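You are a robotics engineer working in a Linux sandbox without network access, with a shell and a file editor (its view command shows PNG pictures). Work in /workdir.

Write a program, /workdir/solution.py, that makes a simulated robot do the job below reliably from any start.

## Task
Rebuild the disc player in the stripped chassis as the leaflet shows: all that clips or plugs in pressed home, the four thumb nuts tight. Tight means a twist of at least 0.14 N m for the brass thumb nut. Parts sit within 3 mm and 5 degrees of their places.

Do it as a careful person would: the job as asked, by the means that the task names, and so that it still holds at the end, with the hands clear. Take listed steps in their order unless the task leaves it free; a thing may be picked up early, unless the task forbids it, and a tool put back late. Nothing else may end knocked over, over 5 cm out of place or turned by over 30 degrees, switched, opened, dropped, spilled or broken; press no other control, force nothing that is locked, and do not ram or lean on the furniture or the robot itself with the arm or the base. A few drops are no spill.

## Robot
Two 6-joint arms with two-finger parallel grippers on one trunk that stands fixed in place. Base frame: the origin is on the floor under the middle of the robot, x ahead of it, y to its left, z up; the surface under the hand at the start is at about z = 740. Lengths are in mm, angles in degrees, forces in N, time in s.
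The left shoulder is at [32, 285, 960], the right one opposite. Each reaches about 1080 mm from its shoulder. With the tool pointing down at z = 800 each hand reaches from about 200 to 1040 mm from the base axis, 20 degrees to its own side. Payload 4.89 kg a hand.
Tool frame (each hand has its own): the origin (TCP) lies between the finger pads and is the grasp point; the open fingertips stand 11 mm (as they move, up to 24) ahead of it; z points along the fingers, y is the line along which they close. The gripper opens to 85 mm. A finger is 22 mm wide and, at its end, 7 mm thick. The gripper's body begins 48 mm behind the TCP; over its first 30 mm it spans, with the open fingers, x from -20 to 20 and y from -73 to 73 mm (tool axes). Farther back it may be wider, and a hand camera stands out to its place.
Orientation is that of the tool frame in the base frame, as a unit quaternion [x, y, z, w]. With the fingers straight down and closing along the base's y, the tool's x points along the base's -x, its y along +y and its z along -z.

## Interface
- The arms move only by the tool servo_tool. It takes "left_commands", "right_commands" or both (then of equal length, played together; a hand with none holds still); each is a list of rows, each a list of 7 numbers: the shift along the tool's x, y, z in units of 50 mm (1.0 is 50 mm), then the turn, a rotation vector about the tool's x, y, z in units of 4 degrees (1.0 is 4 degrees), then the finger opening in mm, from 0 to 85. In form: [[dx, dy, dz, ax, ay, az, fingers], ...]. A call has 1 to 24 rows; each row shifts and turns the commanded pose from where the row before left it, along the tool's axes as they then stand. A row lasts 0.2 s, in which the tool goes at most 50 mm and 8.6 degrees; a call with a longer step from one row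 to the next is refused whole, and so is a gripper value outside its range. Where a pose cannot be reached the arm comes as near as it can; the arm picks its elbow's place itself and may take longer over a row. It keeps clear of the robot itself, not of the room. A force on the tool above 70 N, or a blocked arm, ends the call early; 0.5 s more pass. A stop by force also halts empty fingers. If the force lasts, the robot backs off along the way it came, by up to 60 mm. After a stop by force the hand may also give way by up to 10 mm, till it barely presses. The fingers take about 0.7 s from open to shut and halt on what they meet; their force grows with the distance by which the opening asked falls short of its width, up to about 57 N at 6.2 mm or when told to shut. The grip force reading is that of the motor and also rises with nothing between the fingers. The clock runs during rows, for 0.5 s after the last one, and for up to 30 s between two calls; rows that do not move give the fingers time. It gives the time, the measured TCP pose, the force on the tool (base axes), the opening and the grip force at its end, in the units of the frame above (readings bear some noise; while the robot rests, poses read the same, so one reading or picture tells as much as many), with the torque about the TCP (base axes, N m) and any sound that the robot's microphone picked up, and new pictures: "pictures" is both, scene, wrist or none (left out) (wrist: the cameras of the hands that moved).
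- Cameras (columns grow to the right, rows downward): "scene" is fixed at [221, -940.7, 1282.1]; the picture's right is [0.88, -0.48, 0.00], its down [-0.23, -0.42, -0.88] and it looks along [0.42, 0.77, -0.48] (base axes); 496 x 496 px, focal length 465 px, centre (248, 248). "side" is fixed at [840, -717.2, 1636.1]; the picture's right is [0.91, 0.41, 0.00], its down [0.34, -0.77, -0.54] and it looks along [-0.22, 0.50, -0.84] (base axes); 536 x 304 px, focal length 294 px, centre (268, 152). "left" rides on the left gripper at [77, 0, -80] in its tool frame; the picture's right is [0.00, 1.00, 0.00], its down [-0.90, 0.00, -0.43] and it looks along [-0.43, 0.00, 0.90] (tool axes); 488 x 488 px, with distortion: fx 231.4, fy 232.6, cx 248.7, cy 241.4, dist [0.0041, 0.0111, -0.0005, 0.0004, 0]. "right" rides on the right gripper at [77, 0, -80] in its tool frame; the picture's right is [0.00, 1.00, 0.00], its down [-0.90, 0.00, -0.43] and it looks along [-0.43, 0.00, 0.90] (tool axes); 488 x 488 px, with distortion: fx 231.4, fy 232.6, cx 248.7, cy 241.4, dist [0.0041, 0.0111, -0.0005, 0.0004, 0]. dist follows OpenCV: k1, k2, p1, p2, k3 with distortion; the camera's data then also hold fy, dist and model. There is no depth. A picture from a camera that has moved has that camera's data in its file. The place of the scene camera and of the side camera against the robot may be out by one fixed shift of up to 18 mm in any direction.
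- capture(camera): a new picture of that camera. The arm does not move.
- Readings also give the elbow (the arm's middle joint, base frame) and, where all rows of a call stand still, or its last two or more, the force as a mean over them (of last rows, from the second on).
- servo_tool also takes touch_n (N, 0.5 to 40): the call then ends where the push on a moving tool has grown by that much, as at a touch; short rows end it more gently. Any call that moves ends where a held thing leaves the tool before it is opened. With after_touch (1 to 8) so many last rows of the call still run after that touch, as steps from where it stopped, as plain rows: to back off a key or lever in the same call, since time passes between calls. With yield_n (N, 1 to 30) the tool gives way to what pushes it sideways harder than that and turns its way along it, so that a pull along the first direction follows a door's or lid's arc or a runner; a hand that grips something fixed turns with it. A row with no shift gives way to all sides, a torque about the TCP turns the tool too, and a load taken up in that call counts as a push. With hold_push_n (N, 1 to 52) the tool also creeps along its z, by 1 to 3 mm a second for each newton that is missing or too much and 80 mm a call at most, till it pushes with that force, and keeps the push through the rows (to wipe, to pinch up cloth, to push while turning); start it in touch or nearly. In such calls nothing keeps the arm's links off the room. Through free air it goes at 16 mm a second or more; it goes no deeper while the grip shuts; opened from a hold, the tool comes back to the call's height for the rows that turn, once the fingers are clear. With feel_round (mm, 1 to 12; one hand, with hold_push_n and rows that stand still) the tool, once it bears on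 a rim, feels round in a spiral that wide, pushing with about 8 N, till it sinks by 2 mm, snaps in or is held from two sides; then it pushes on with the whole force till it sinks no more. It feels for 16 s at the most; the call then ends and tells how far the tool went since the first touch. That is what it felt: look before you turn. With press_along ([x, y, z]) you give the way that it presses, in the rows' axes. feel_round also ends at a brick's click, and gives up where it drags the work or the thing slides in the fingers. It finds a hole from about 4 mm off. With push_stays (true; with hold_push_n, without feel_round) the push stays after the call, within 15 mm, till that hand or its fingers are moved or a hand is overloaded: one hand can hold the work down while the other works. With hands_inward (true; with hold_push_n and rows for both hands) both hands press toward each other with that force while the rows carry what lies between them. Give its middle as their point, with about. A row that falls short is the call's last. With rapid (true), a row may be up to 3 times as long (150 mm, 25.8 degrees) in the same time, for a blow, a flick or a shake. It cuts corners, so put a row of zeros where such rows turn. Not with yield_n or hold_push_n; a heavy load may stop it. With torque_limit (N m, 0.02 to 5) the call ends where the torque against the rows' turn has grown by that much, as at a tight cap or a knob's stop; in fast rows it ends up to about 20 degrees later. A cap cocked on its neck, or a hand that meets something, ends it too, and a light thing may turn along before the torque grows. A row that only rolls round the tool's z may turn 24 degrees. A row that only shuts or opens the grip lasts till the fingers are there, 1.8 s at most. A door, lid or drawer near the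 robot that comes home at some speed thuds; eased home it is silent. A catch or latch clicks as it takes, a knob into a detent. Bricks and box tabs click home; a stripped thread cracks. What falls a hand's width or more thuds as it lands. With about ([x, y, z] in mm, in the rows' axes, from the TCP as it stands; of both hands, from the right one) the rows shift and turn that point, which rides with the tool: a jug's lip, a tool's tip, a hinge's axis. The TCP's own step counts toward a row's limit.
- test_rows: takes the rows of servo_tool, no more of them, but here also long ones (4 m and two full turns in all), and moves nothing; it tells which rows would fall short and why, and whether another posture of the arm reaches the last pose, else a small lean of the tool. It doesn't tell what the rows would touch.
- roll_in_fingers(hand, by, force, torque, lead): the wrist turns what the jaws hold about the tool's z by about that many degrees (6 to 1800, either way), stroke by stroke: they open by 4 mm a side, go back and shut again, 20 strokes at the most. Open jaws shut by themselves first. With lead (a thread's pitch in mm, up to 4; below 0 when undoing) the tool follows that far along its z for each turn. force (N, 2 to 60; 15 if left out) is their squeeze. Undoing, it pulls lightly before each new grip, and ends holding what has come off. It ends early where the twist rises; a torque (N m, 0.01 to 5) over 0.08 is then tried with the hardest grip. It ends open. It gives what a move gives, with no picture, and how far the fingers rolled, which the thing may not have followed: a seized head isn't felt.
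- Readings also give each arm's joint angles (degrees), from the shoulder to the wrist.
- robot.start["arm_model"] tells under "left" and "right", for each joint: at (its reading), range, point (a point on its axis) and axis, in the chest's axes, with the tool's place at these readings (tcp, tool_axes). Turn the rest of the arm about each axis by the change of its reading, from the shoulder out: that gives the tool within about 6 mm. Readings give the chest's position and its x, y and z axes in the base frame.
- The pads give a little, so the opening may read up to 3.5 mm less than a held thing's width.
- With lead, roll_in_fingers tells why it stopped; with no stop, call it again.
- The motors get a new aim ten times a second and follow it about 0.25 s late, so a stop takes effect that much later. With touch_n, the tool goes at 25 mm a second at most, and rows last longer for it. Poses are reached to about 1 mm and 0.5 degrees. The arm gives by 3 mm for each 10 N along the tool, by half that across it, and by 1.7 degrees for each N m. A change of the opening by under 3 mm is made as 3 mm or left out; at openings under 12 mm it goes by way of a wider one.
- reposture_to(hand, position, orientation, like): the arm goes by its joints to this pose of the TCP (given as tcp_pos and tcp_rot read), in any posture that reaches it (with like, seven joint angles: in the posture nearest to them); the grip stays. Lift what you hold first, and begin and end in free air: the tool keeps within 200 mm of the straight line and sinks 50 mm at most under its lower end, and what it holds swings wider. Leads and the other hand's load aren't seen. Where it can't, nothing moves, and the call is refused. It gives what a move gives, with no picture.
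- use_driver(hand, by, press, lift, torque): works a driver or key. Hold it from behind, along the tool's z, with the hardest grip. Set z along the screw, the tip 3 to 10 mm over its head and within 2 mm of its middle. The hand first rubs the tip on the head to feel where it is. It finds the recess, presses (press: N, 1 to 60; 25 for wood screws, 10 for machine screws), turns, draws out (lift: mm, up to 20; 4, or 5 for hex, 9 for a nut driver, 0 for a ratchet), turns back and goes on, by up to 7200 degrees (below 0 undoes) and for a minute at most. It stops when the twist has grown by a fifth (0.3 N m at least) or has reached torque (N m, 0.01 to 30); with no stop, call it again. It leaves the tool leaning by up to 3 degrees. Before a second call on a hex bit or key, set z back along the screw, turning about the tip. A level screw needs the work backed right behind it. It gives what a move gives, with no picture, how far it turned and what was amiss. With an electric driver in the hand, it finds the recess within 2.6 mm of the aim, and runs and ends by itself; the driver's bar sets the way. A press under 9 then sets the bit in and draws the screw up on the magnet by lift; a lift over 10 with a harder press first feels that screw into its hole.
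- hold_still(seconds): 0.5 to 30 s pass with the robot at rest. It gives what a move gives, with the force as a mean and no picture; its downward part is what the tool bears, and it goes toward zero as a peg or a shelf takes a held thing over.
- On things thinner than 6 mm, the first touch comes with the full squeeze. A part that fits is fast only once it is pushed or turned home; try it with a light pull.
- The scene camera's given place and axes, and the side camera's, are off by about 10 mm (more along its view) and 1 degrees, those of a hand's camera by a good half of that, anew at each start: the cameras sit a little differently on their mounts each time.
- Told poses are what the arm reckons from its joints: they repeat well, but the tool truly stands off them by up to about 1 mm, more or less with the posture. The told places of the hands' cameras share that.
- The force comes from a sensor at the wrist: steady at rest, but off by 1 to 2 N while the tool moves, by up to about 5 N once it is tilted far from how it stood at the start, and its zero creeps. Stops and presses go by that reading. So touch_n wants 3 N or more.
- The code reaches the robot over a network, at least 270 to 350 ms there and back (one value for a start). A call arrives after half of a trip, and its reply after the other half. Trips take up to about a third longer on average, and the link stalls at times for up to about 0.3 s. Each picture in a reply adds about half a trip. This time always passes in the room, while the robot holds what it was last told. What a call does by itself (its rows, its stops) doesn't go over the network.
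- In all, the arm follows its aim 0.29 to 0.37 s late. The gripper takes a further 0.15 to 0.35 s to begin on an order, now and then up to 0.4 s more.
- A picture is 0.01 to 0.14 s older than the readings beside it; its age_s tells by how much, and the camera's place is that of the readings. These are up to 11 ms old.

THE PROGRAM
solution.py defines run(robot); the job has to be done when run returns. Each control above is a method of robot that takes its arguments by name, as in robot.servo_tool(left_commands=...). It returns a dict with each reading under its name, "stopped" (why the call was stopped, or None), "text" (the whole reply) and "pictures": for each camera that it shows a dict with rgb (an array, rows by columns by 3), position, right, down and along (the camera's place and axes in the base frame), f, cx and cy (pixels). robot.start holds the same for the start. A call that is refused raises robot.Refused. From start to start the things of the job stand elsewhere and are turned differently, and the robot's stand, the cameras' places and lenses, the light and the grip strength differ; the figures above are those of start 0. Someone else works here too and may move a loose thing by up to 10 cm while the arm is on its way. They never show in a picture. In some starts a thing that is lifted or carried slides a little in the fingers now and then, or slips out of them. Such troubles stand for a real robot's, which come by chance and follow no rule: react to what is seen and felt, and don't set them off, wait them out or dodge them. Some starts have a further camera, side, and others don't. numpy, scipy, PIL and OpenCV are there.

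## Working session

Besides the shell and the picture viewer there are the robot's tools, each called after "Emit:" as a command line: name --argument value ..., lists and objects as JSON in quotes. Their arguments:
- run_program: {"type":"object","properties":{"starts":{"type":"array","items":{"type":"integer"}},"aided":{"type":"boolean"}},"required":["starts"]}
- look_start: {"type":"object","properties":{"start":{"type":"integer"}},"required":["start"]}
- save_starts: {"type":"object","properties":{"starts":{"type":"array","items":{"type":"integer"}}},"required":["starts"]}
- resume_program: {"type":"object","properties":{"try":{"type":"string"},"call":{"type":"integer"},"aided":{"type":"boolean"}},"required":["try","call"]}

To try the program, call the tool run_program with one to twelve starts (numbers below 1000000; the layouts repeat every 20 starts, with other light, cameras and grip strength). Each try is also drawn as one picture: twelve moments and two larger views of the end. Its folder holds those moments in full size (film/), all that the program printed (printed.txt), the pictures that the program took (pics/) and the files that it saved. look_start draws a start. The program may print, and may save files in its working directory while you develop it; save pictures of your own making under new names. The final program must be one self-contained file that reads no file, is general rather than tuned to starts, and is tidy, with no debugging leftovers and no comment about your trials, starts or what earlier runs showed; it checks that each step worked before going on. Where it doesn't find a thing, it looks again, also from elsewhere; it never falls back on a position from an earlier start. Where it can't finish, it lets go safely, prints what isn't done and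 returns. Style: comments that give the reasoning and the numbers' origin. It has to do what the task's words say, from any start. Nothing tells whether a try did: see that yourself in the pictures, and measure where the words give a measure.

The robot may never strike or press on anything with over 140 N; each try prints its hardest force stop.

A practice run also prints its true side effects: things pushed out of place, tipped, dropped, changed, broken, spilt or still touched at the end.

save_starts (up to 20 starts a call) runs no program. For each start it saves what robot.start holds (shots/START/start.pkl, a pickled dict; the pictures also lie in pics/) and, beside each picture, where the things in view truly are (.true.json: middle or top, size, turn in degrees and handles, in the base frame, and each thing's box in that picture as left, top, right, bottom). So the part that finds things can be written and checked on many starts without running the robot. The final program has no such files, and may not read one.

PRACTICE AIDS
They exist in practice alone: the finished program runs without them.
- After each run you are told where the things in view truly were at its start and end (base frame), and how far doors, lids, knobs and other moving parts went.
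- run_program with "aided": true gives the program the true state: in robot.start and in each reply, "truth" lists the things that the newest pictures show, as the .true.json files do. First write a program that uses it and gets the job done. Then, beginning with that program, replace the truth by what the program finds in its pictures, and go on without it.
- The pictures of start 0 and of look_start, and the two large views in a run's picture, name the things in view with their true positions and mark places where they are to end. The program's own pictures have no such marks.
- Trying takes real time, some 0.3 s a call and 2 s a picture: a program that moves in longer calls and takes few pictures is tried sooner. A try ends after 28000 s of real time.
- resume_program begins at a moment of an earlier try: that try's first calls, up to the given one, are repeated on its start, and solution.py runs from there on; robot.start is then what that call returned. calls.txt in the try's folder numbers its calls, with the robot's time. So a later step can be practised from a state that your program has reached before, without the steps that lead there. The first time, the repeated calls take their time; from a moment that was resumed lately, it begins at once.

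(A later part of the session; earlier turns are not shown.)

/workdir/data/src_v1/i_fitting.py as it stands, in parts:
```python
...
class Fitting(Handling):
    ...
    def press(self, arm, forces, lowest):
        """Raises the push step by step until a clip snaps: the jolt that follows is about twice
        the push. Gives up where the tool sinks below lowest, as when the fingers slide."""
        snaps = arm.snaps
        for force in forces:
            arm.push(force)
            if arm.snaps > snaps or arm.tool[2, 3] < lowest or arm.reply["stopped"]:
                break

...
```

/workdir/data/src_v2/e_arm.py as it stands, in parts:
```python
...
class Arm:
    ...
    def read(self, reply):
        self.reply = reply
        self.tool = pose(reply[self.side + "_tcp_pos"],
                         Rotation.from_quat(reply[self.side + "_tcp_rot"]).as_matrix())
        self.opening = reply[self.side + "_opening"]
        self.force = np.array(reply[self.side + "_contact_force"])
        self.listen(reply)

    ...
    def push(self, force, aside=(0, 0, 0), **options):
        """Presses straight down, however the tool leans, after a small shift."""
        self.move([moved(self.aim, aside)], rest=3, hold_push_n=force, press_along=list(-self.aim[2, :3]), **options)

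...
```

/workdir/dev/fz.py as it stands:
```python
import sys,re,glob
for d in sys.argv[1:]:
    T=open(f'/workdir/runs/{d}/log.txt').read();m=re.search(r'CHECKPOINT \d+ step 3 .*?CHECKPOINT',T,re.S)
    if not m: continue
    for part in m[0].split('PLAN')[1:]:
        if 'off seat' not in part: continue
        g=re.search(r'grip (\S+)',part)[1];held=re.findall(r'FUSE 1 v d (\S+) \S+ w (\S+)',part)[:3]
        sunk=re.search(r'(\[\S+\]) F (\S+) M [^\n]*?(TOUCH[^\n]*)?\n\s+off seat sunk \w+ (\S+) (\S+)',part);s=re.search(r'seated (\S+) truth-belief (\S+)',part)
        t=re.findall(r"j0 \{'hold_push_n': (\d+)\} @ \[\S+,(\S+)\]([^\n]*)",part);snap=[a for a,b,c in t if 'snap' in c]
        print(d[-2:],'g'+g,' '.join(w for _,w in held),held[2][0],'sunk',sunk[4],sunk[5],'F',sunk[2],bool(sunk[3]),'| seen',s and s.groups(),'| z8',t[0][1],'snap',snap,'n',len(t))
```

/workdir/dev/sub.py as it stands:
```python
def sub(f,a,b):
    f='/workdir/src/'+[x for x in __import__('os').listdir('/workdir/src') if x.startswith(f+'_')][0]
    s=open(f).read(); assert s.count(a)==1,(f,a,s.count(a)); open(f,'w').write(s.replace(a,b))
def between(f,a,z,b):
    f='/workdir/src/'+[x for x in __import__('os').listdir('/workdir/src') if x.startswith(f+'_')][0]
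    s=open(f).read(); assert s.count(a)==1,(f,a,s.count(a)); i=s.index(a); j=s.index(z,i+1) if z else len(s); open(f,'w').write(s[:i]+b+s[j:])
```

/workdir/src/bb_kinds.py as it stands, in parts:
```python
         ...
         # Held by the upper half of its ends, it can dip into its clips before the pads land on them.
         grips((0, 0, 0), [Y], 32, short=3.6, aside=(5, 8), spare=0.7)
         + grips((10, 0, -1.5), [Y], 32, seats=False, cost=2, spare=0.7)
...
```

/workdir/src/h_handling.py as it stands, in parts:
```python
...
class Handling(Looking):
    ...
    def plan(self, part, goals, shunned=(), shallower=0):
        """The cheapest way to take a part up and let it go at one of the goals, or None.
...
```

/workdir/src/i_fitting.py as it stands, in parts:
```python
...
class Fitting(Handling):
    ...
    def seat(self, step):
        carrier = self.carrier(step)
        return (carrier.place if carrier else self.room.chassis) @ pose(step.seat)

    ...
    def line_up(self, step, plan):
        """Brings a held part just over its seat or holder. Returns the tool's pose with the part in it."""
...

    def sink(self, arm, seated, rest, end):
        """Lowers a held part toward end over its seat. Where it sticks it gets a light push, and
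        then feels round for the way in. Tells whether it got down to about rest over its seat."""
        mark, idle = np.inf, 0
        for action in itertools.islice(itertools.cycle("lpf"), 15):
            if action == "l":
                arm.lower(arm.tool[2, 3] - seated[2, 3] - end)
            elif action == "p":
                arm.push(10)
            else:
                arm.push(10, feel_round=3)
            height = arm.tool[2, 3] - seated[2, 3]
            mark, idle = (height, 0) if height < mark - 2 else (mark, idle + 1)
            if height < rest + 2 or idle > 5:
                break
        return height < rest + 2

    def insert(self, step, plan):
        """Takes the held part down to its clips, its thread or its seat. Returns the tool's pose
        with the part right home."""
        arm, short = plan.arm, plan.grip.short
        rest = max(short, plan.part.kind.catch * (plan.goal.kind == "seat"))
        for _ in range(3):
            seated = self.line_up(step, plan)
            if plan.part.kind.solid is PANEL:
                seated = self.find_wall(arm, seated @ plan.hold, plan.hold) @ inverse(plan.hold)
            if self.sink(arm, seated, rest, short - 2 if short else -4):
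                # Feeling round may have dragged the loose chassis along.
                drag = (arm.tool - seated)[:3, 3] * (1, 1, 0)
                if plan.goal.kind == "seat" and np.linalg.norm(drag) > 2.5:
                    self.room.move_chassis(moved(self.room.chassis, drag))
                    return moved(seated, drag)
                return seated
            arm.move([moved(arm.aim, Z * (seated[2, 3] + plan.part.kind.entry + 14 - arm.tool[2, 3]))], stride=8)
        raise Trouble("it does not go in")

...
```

```bash
cd /workdir && python dev/fz.py $(ls runs | grep ^028)
```

```text
48 g2 0.31 0.54 0.58 [0.58,-0.11,-2.81] sunk [0.7,-0.3,3.9] [-0.1,-0.0,0.2] F [-0.6,0.0,2.9] False | seen ('3.2', '[-0.1,-1.0,5.9]') | z8 64.4 snap ['48'] n 23
49 g1 0.45 0.45 0.51 [1.45,-0.05,-1.35] sunk [-0.3,0.0,5.8] [0.3,-0.0,-0.2] F [0.2,-0.2,1.0] True | seen ('-0.6', '[10.4,4.0,-5.1]') | z8 55.8 snap [] n 5
50 g0 0.51 0.52 0.59 [2.19,-0.0,-3.24] sunk [-0.9,-0.0,5.7] [0.0,0.0,-0.4] F [-0.5,0.5,0.6] True | seen ('3.0', '[-0.7,0.3,5.1]') | z8 64.6 snap ['16'] n 3
51 g0 0.49 0.51 0.55 [1.56,-0.13,-2.62] sunk [-0.1,0.4,6.1] [0.0,0.0,0.1] F [-0.5,0.5,1.5] True | seen ('3.3', '[-0.1,0.9,6.5]') | z8 63.3 snap ['16'] n 3
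52 g0 0.43 0.42 0.45 [1.06,-0.13,-0.71] sunk [0.5,0.1,5.3] [-0.1,0.0,-0.1] F [-0.9,-0.2,3.6] False | seen ('3.7', '[-0.7,-0.5,5.1]') | z8 65.5 snap ['16'] n 3
53 g0 0.43 0.42 0.45 [1.1,0.09,-1.47] sunk [-0.3,0.3,6.4] [-0.1,-0.0,0.3] F [-0.4,0.2,1.1] True | seen ('4.1', '[-0.7,-0.2,6.3]') | z8 63.2 snap ['16'] n 3
54 g0 0.39 0.38 0.43 [1.69,0.04,-1.99] sunk [-0.4,-0.2,5.5] [0.2,-0.0,0.3] F [0.4,-0.2,0.0] True | seen ('4.1', '[-0.2,0.3,6.3]') | z8 63.3 snap ['16'] n 3
55 g0 0.44 0.47 0.49 [1.19,-0.04,-0.86] sunk [-0.1,-0.0,5.6] [-0.1,0.0,0.1] F [0.7,-0.7,0.6] True | seen ('3.4', '[-0.5,-0.2,5.8]') | z8 63.9 snap ['16'] n 3
57 g0 0.38 0.38 0.39 [-0.29,-0.08,0.46] sunk [-0.2,-0.2,5.8] [0.1,0.0,-0.2] F [0.2,0.3,0.3] True | seen ('5.0', '[-0.6,0.2,6.3]') | z8 63.5 snap ['12'] n 2
58 g0 0.32 0.36 0.39 [1.2,-0.12,-0.67] sunk [0.3,0.2,6.0] [-0.0,0.1,0.3] F [-0.1,0.7,0.6] True | seen ('5.7', '[-23.3,0.2,-4.8]') | z8 55.2 snap [] n 5
58 g0 0.35 0.41 0.43 [1.42,-0.12,-0.97] sunk [-0.3,0.0,6.2] [-0.1,0.1,-0.2] F [-1.1,1.5,2.0] True | seen ('-1.4', '[-11.1,0.0,-4.6]') | z8 55.0 snap [] n 5
58 g2 0.34 0.35 0.36 [0.86,-0.05,-0.51] sunk [-0.0,0.1,6.0] [-0.1,0.1,0.2] F [0.3,1.5,1.5] True | seen ('3.9', '[-0.5,0.1,6.3]') | z8 63.9 snap ['16'] n 3
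59 g0 0.47 0.48 0.54 [1.83,0.05,-2.21] sunk [0.2,0.3,6.4] [-0.1,0.1,-0.1] F [-0.6,-0.4,1.2] True | seen ('4.0', '[-1.1,-0.5,6.7]') | z8 63.3 snap ['16'] n 3
```

```bash
cd /workdir && python - <<'E'
exec(open('dev/sub.py').read())
sub('i','''    def sink(self, arm, seated, rest, end):
        """Lowers a held part toward end over its seat. Where it sticks it gets a light push, and
        then feels round for the way in. Tells whether it got down to about rest over its seat."""''',
'''    def sink(self, arm, seated, rest, end, force):
        """Lowers a held part toward end over its seat. Where it sticks it gets a push, and then
        feels round for the way in. Tells whether it got down to about rest over its seat."""''')
sub('i','''                arm.push(10)
            else:
                arm.push(10, feel_round=3)''','''                arm.push(force)
            else:
                arm.push(force, feel_round=3)''')
sub('i','''        for _ in range(3):
            seated = self.line_up(step, plan)''','''        force = 20 if plan.part.kind.solid is FUSE else 10  # it would roll off its clips if only laid on them
        for _ in range(3):
            seated = self.line_up(step, plan)''')
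sub('i','short - 2 if short else -4):','short - 2 if short else -4, force):')
sub('bb','short=3.6, aside=(5, 8)','short=2.7, aside=(5, 8)')
E
cat solution.py; cat dev/resume.txt; cat dev/lg.sh
```

```text
exec(open('/workdir/dev/x_job.py').read())
1
#!/bin/bash
# dev/lg.sh RUN FROM_CALL [lines]
awk -v n=$2 'f==0 && ($1=="CHECKPOINT" && $2>=n || $1+0>=n && $2 ~ /^t/){f=1} f' /workdir/runs/$1/log.txt | head -${3:-30} | sed 's/ M \[[^]]*\]//; s/hardest press of base, trunk or arm so far: [0-9]* N//; s/the commanded pose now lies.*//' | cut -c1-${W:-210}
```

Emit:
resume_program --try "028_start58" --call 103 --aided true

```text
start 58: the program ran to its end; ended at 340 s after 27 calls; force stops 0; side effects: none; picture: runs/031_start58/film.png
truly, at the start (base frame, mm): stripped player chassis middle [627.0, -25.0, 777.0], turned -90.0 degrees; mains switch block middle [846.0, 357.0, 759.0], turned -48.0 degrees; blue rubber damper middle [449.0, 173.0, 746.0], turned 16.0 degrees; blue rubber damper middle [458.0, 367.0, 746.0], turned 30.0 degrees; blue rubber damper middle [636.0, 406.0, 754.0], turned 125.0 degrees; blue rubber damper middle [693.0, 423.0, 749.0], turned 173.0 degrees; black disc drive middle [597.0, 260.0, 764.0], turned -90.0 degrees; blue display board middle [816.0, -419.0, 753.0], turned 125.0 degrees; black front panel middle [784.0, 15.0, 771.0], turned -90.0 degrees; brown mains board middle [734.0, 265.0, 762.0], turned 0.0 degrees; green decoder board middle [547.0, -277.0, 762.0], turned 83.0 degrees; white ceramic fuse middle [680.0, 401.0, 751.0], turned 177.0 degrees; finned cooler middle [708.0, -390.0, 758.0], turned -150.0 degrees; tuner module middle [642.0, -374.0, 754.0], turned -146.0 degrees; brass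 thumb nut middle [558.0, -402.0, 754.0], turned -127.0 degrees; brass thumb nut middle [661.0, -477.0, 749.0], turned -175.0 degrees
truly, at the end (base frame, mm): stripped player chassis middle [627.0, -25.0, 777.0], turned -90.0 degrees; mains switch block middle [720.0, 113.0, 791.0], turned -90.0 degrees; blue rubber damper middle [449.0, 173.0, 746.0], turned 16.0 degrees; blue rubber damper middle [458.0, 367.0, 746.0], turned 30.0 degrees; black disc drive middle [597.0, 260.0, 764.0], turned -90.0 degrees; blue display board middle [816.0, -419.0, 753.0], turned 125.0 degrees; black front panel middle [784.0, 15.0, 771.0], turned -90.0 degrees; brown mains board middle [636.0, 113.0, 785.0], turned -90.0 degrees; green decoder board middle [642.0, -153.0, 785.0], turned -90.0 degrees; white ceramic fuse middle [596.0, 113.0, 782.0], turned 90.0 degrees; finned cooler middle [708.0, -390.0, 758.0], turned -150.0 degrees; tuner module middle [642.0, -374.0, 754.0], turned -145.0 degrees; brass thumb nut middle [558.0, -402.0, 754.0], turned -127.0 degrees; brass thumb nut middle [661.0, -477.0, 749.0], turned -175.0 degrees; brass thumb nut middle [649.0, -280.0, 754.0], turned -149.0 degrees; brass thumb nut middle [596.0, -463.0, 754.0], turned 153.0 degrees
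left 14 ['tuner']
```

```bash
cd /workdir; W=330 dev/lg.sh 031_start58 103 60
```

```text
CHECKPOINT 103 step 3 fuse real 218 cpu 0
PLAN fuse 2.6 left open 40 grip 0 -> seat from [52.2,424.5,4.0] z[0.0,-0.0,1.0]
  104 t292 l 23r j85  @ [-2.5,426.0,77.1] F [0.0,1.0,0.6] o 85.1 0.1 
    fit#1 FUSE 2 v d [0.11,0.03,-0.58] [0.1,2.5,0.5] w 0.44
    fit#2 FUSE 2 v d [0.01,0.07,-0.13] [0.0,0.7,0.4] w 0.44
    fit#3 FUSE 2 v d [0.13,0.14,-0.01] [-0.0,0.0,-1.7] w 0.43
   seen True [52.5,424.8,3.1] z[-0.0,-0.0,1.0] truth-belief [0.3,0.3,0.5]
  106 t295 l 3r j40  @ [52.5,424.9,50.7] F [-0.2,1.0,0.8] o 39.9 0.1 
  107 t297 l 5r j40 {'touch_n': 6} @ [52.6,424.8,26.1] F [0.0,0.8,0.6] o 39.9 0.0 
  108 t299 l 3r j0  @ [52.6,424.8,26.1] F [0.4,0.8,0.6] o 32.0 52.0 
  109 t301 l 4r j0 {'touch_n': 25} @ [52.6,424.8,45.2] F [-0.4,0.4,0.0] o 32.0 51.9 
  111 t308 l 7r j0 {'touch_n': 12} @ [-32.0,136.6,76.6] F [-0.3,0.8,1.4] o 32.0 52.3 
    fit#4 FUSE 1 v d [0.14,-0.0,0.1] [0.0,-0.0,-0.0] w 0.29
    fit#5 FUSE 1 v d [0.01,0.0,0.98] [0.0,-0.1,-0.1] w 0.35
    fit#6 FUSE 1 v d [1.43,-0.07,-0.72] [0.0,-0.7,-0.1] w 0.36
    fit#7 CHASSIS 1 v d [-0.04,0.32,0.11] [0.0,-0.0,-0.0] w 0.50
    fit#8 MAINS 1 v d [0.1,0.07,-0.11] [0.0,0.0,-0.0] w 0.40
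  112 t310 l 3r j0 {'touch_n': 6} @ [-31.0,137.4,64.1] F [-0.5,0.7,0.6] o 32.0 51.6 
     off seat hover [0.6,0.3,10.0] [-0.3,0.0,0.1]
  117 t316 l 5r j0 {'touch_n': 5} @ [-32.0,137.6,60.7] F [-0.4,0.8,1.4] o 32.0 51.5 r5 TOUCH
  118 t318 l 4r j0 {'hold_push_n': 20} @ [-32.0,137.6,59.9] F [-4.9,3.4,19.1] o 32.0 51.8 
     off seat sunk True [0.0,0.4,4.7] [-0.3,-0.1,0.0]
  119 t320 l 2r j36  @ [-32.0,137.6,59.9] F [0.1,0.7,1.0] o 37.0 0.1 
    fit#9 CHASSIS 1 v d [0.36,-0.12,0.07] [0.0,-0.0,-0.1] w 0.50
    fit#10 MAINS 1 v d [0.05,-0.04,-0.07] [0.0,0.0,-0.1] w 0.39
    fit#11 FUSE 1 v d [0.64,0.06,2.58] [-0.2,-0.0,0.3] w 0.54
    fit#12 FUSE 1 v d [0.26,0.04,0.21] [-0.1,0.0,0.3] w 0.54
   seated 2.6 truth-belief [0.2,0.0,4.4]
  121 t324 l 2r j0  @ [-31.2,136.6,82.8] F [-0.1,0.3,0.8] o 0.0 41.6 
  122 t325 l 3r j0 {'touch_n': 5} @ [-31.0,136.4,70.1] F [0.0,0.6,1.4] o 0.0 41.2 
  123 t327 l 7r j0 {'touch_n': 5} @ [-30.8,136.7,64.2] F [0.2,0.6,1.4] o 0.0 41.6 r6 TOUCH
  124 t329 l 4r j0 {'hold_push_n': 8} @ [-30.7,136.7,64.1] F [-1.9,1.2,7.9] o 0.0 41.7 
  125 t331 l 4r j0 {'hold_push_n': 12} @ [-30.7,136.6,63.2] F [-0.2,-0.3,10.8] o 0.0 41.9 
  126 t332 l 4r j0 {'hold_push_n': 16} @ [-30.8,136.4,61.6] F [-2.0,-0.7,14.9] o 0.0 42.2 
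  127 t334 l 4r j0 {'hold_push_n': 20} @ [-30.6,136.9,60.6] F [-2.7,1.3,19.1] o 0.0 41.7 heard: snap
  129 t336 l 2r j50  @ [-31.4,137.3,91.4] F [0.2,0.0,0.1] o 49.5 0.0 
CHECKPOINT 129 end real 281 cpu 2
RESULT ['tuner', 'cooler', 'damper', 'damper', 'damper', 'damper', 'drive', 'thumb nut', 'thumb nut', 'thumb nut', 'thumb nut', 'clamp bridge', 'display', 'front panel']
```

Emit:
resume_program --try "028_start56" --call 103 --aided true

```text
start 56: the program ran to its end; ended at 356 s after 33 calls; force stops 0; side effects: none; picture: runs/032_start56/film.png
truly, at the start (base frame, mm): stripped player chassis middle [677.0, 75.0, 777.0], turned -90.0 degrees; mains switch block middle [860.0, 472.0, 762.0], turned 165.0 degrees; blue rubber damper middle [491.0, 455.0, 746.0], turned -53.0 degrees; blue rubber damper middle [512.0, 346.0, 746.0], turned -90.0 degrees; blue rubber damper middle [785.0, 467.0, 754.0], turned -73.0 degrees; blue rubber damper middle [694.0, 508.0, 754.0], turned 145.0 degrees; black disc drive middle [647.0, 360.0, 764.0], turned -90.0 degrees; blue display board middle [826.0, -297.0, 766.0], turned -90.0 degrees; black front panel middle [834.0, 115.0, 771.0], turned -90.0 degrees; brown mains board middle [784.0, 365.0, 762.0], turned 0.0 degrees; green decoder board middle [650.0, -187.0, 762.0], turned -90.0 degrees; white ceramic fuse middle [896.0, 290.0, 743.0], turned -142.0 degrees; finned cooler middle [767.0, -292.0, 758.0], turned -120.0 degrees; tuner module middle [787.0, -179.0, 754.0], turned 102.0 degrees; brass thumb nut middle [706.0, -261.0, 754.0], turned 2.0 degrees; brass thumb nut middle [554.0, -319.0, 749.0], turned 160.0 degrees
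truly, at the end (base frame, mm): stripped player chassis middle [677.0, 75.0, 777.0], turned -90.0 degrees; mains switch block middle [770.0, 213.0, 791.0], turned -90.0 degrees; blue rubber damper middle [491.0, 455.0, 746.0], turned -53.0 degrees; blue rubber damper middle [512.0, 346.0, 746.0], turned -90.0 degrees; blue rubber damper middle [785.0, 467.0, 754.0], turned -73.0 degrees; blue rubber damper middle [694.0, 508.0, 754.0], turned 145.0 degrees; black disc drive middle [647.0, 360.0, 764.0], turned -90.0 degrees; blue display board middle [826.0, -297.0, 766.0], turned -90.0 degrees; black front panel middle [834.0, 115.0, 771.0], turned -90.0 degrees; brown mains board middle [685.0, 213.0, 785.0], turned -90.0 degrees; green decoder board middle [692.0, -53.0, 785.0], turned -90.0 degrees; white ceramic fuse middle [645.0, 213.0, 782.0], turned -90.0 degrees; finned cooler middle [767.0, -292.0, 758.0], turned -120.0 degrees; tuner module middle [787.0, -179.0, 754.0], turned 104.0 degrees; brass thumb nut middle [706.0, -261.0, 754.0], turned 2.0 degrees; brass thumb nut middle [553.0, -319.0, 749.0], turned 160.0 degrees
left 14 ['tuner']
```

```bash
cd /workdir; W=250 dev/lg.sh 032_start56 103 70 | grep -v "fit#"
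```

```text
CHECKPOINT 103 step 3 fuse real 200 cpu 0
PLAN fuse None
   DRAG ('left', '[225.5,224.8,24.3]', '[1.0,0.3,0.0]', '[15.0,26.0,0.0]')
  105 t284 l 8r j0 {'touch_n': 3} @ [225.1,224.7,23.0] F [-0.3,0.1,1.3] o 0.0 46.4 r8 TOUCH
  106 t288 l 16r j0 {'hold_push_n': 4} @ [239.0,249.5,23.0] F [-1.5,-1.7,3.8] o 0.0 46.5 
  108 t295 l 17r j85  @ [225.2,174.9,102.6] F [-0.2,-1.0,-0.4] o 84.9 0.0 
   look_round ['[237.0,234.2,-4.0] z[-0.0,-0.0,1.0]']
PLAN fuse 3.1 left open 37.0 grip 0 -> seat from [237.0,234.2,-4.0] z[-0.0,-0.0,1.0]
   seen True [237.7,233.9,-5.0] z[-0.0,0.0,1.0] truth-belief [-0.7,1.3,0.7]
  113 t312 l 3r j37  @ [230.0,243.4,42.2] F [0.3,1.0,0.6] o 36.8 0.1 
  114 t313 l 5r j37 {'touch_n': 6} @ [233.3,238.7,18.2] F [-0.5,1.4,0.2] o 36.8 0.1 
  115 t316 l 3r j0  @ [233.2,238.8,18.7] F [0.0,0.7,1.6] o 32.0 57.2 
  116 t317 l 4r j0 {'touch_n': 25} @ [233.7,238.7,37.3] F [-0.1,0.9,-0.1] o 32.0 57.7 
  118 t325 l 7r j0 {'touch_n': 12} @ [-31.2,137.8,80.1] F [0.1,0.9,-0.4] o 32.0 58.0 
  119 t327 l 3r j0 {'touch_n': 6} @ [-31.3,137.9,68.4] F [-0.1,-0.2,-0.1] o 32.0 57.8 
     off seat hover [0.5,0.3,9.9] [0.3,-0.0,-0.4]
  124 t334 l 5r j0 {'touch_n': 5} @ [-31.0,136.8,62.5] F [0.0,-0.2,0.1] o 32.0 57.8 r5 TOUCH
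     off seat sunk True [0.2,0.6,4.4] [0.3,-0.1,0.4]
  125 t336 l 2r j36  @ [-30.9,136.8,62.5] F [-0.3,0.4,0.2] o 36.8 0.0 
   seated 3.5 truth-belief [-0.8,0.5,5.6]
  127 t339 l 2r j0  @ [-30.6,136.3,83.4] F [0.2,0.2,0.3] o 0.0 46.6 
  128 t340 l 3r j0 {'touch_n': 5} @ [-30.6,136.0,71.2] F [0.2,0.0,-0.2] o 0.0 46.3 
  129 t342 l 7r j0 {'touch_n': 5} @ [-30.0,136.0,65.1] F [-0.1,0.2,0.2] o 0.0 46.2 r6 TOUCH
  130 t344 l 4r j0 {'hold_push_n': 8} @ [-30.1,136.1,64.4] F [-1.7,0.8,6.8] o 0.0 48.2 
  131 t346 l 4r j0 {'hold_push_n': 12} @ [-30.3,136.2,63.7] F [0.8,-0.4,10.8] o 0.0 48.4 
  132 t348 l 4r j0 {'hold_push_n': 16} @ [-30.0,135.9,62.4] F [0.5,-0.3,13.3] o 0.0 48.5 
  133 t350 l 4r j0 {'hold_push_n': 20} @ [-29.8,136.0,61.0] F [-0.9,0.2,19.3] o 0.0 48.0 heard: snap
  135 t352 l 2r j50  @ [-30.4,136.3,90.8] F [0.1,-0.1,-0.7] o 49.9 0.1 
CHECKPOINT 135 end real 277 cpu 4
RESULT ['tuner', 'cooler', 'damper', 'damper', 'damper', 'damper', 'drive', 'thumb nut', 'thumb nut', 'thumb nut', 'thumb nut', 'clamp bridge', 'display', 'front panel']
```

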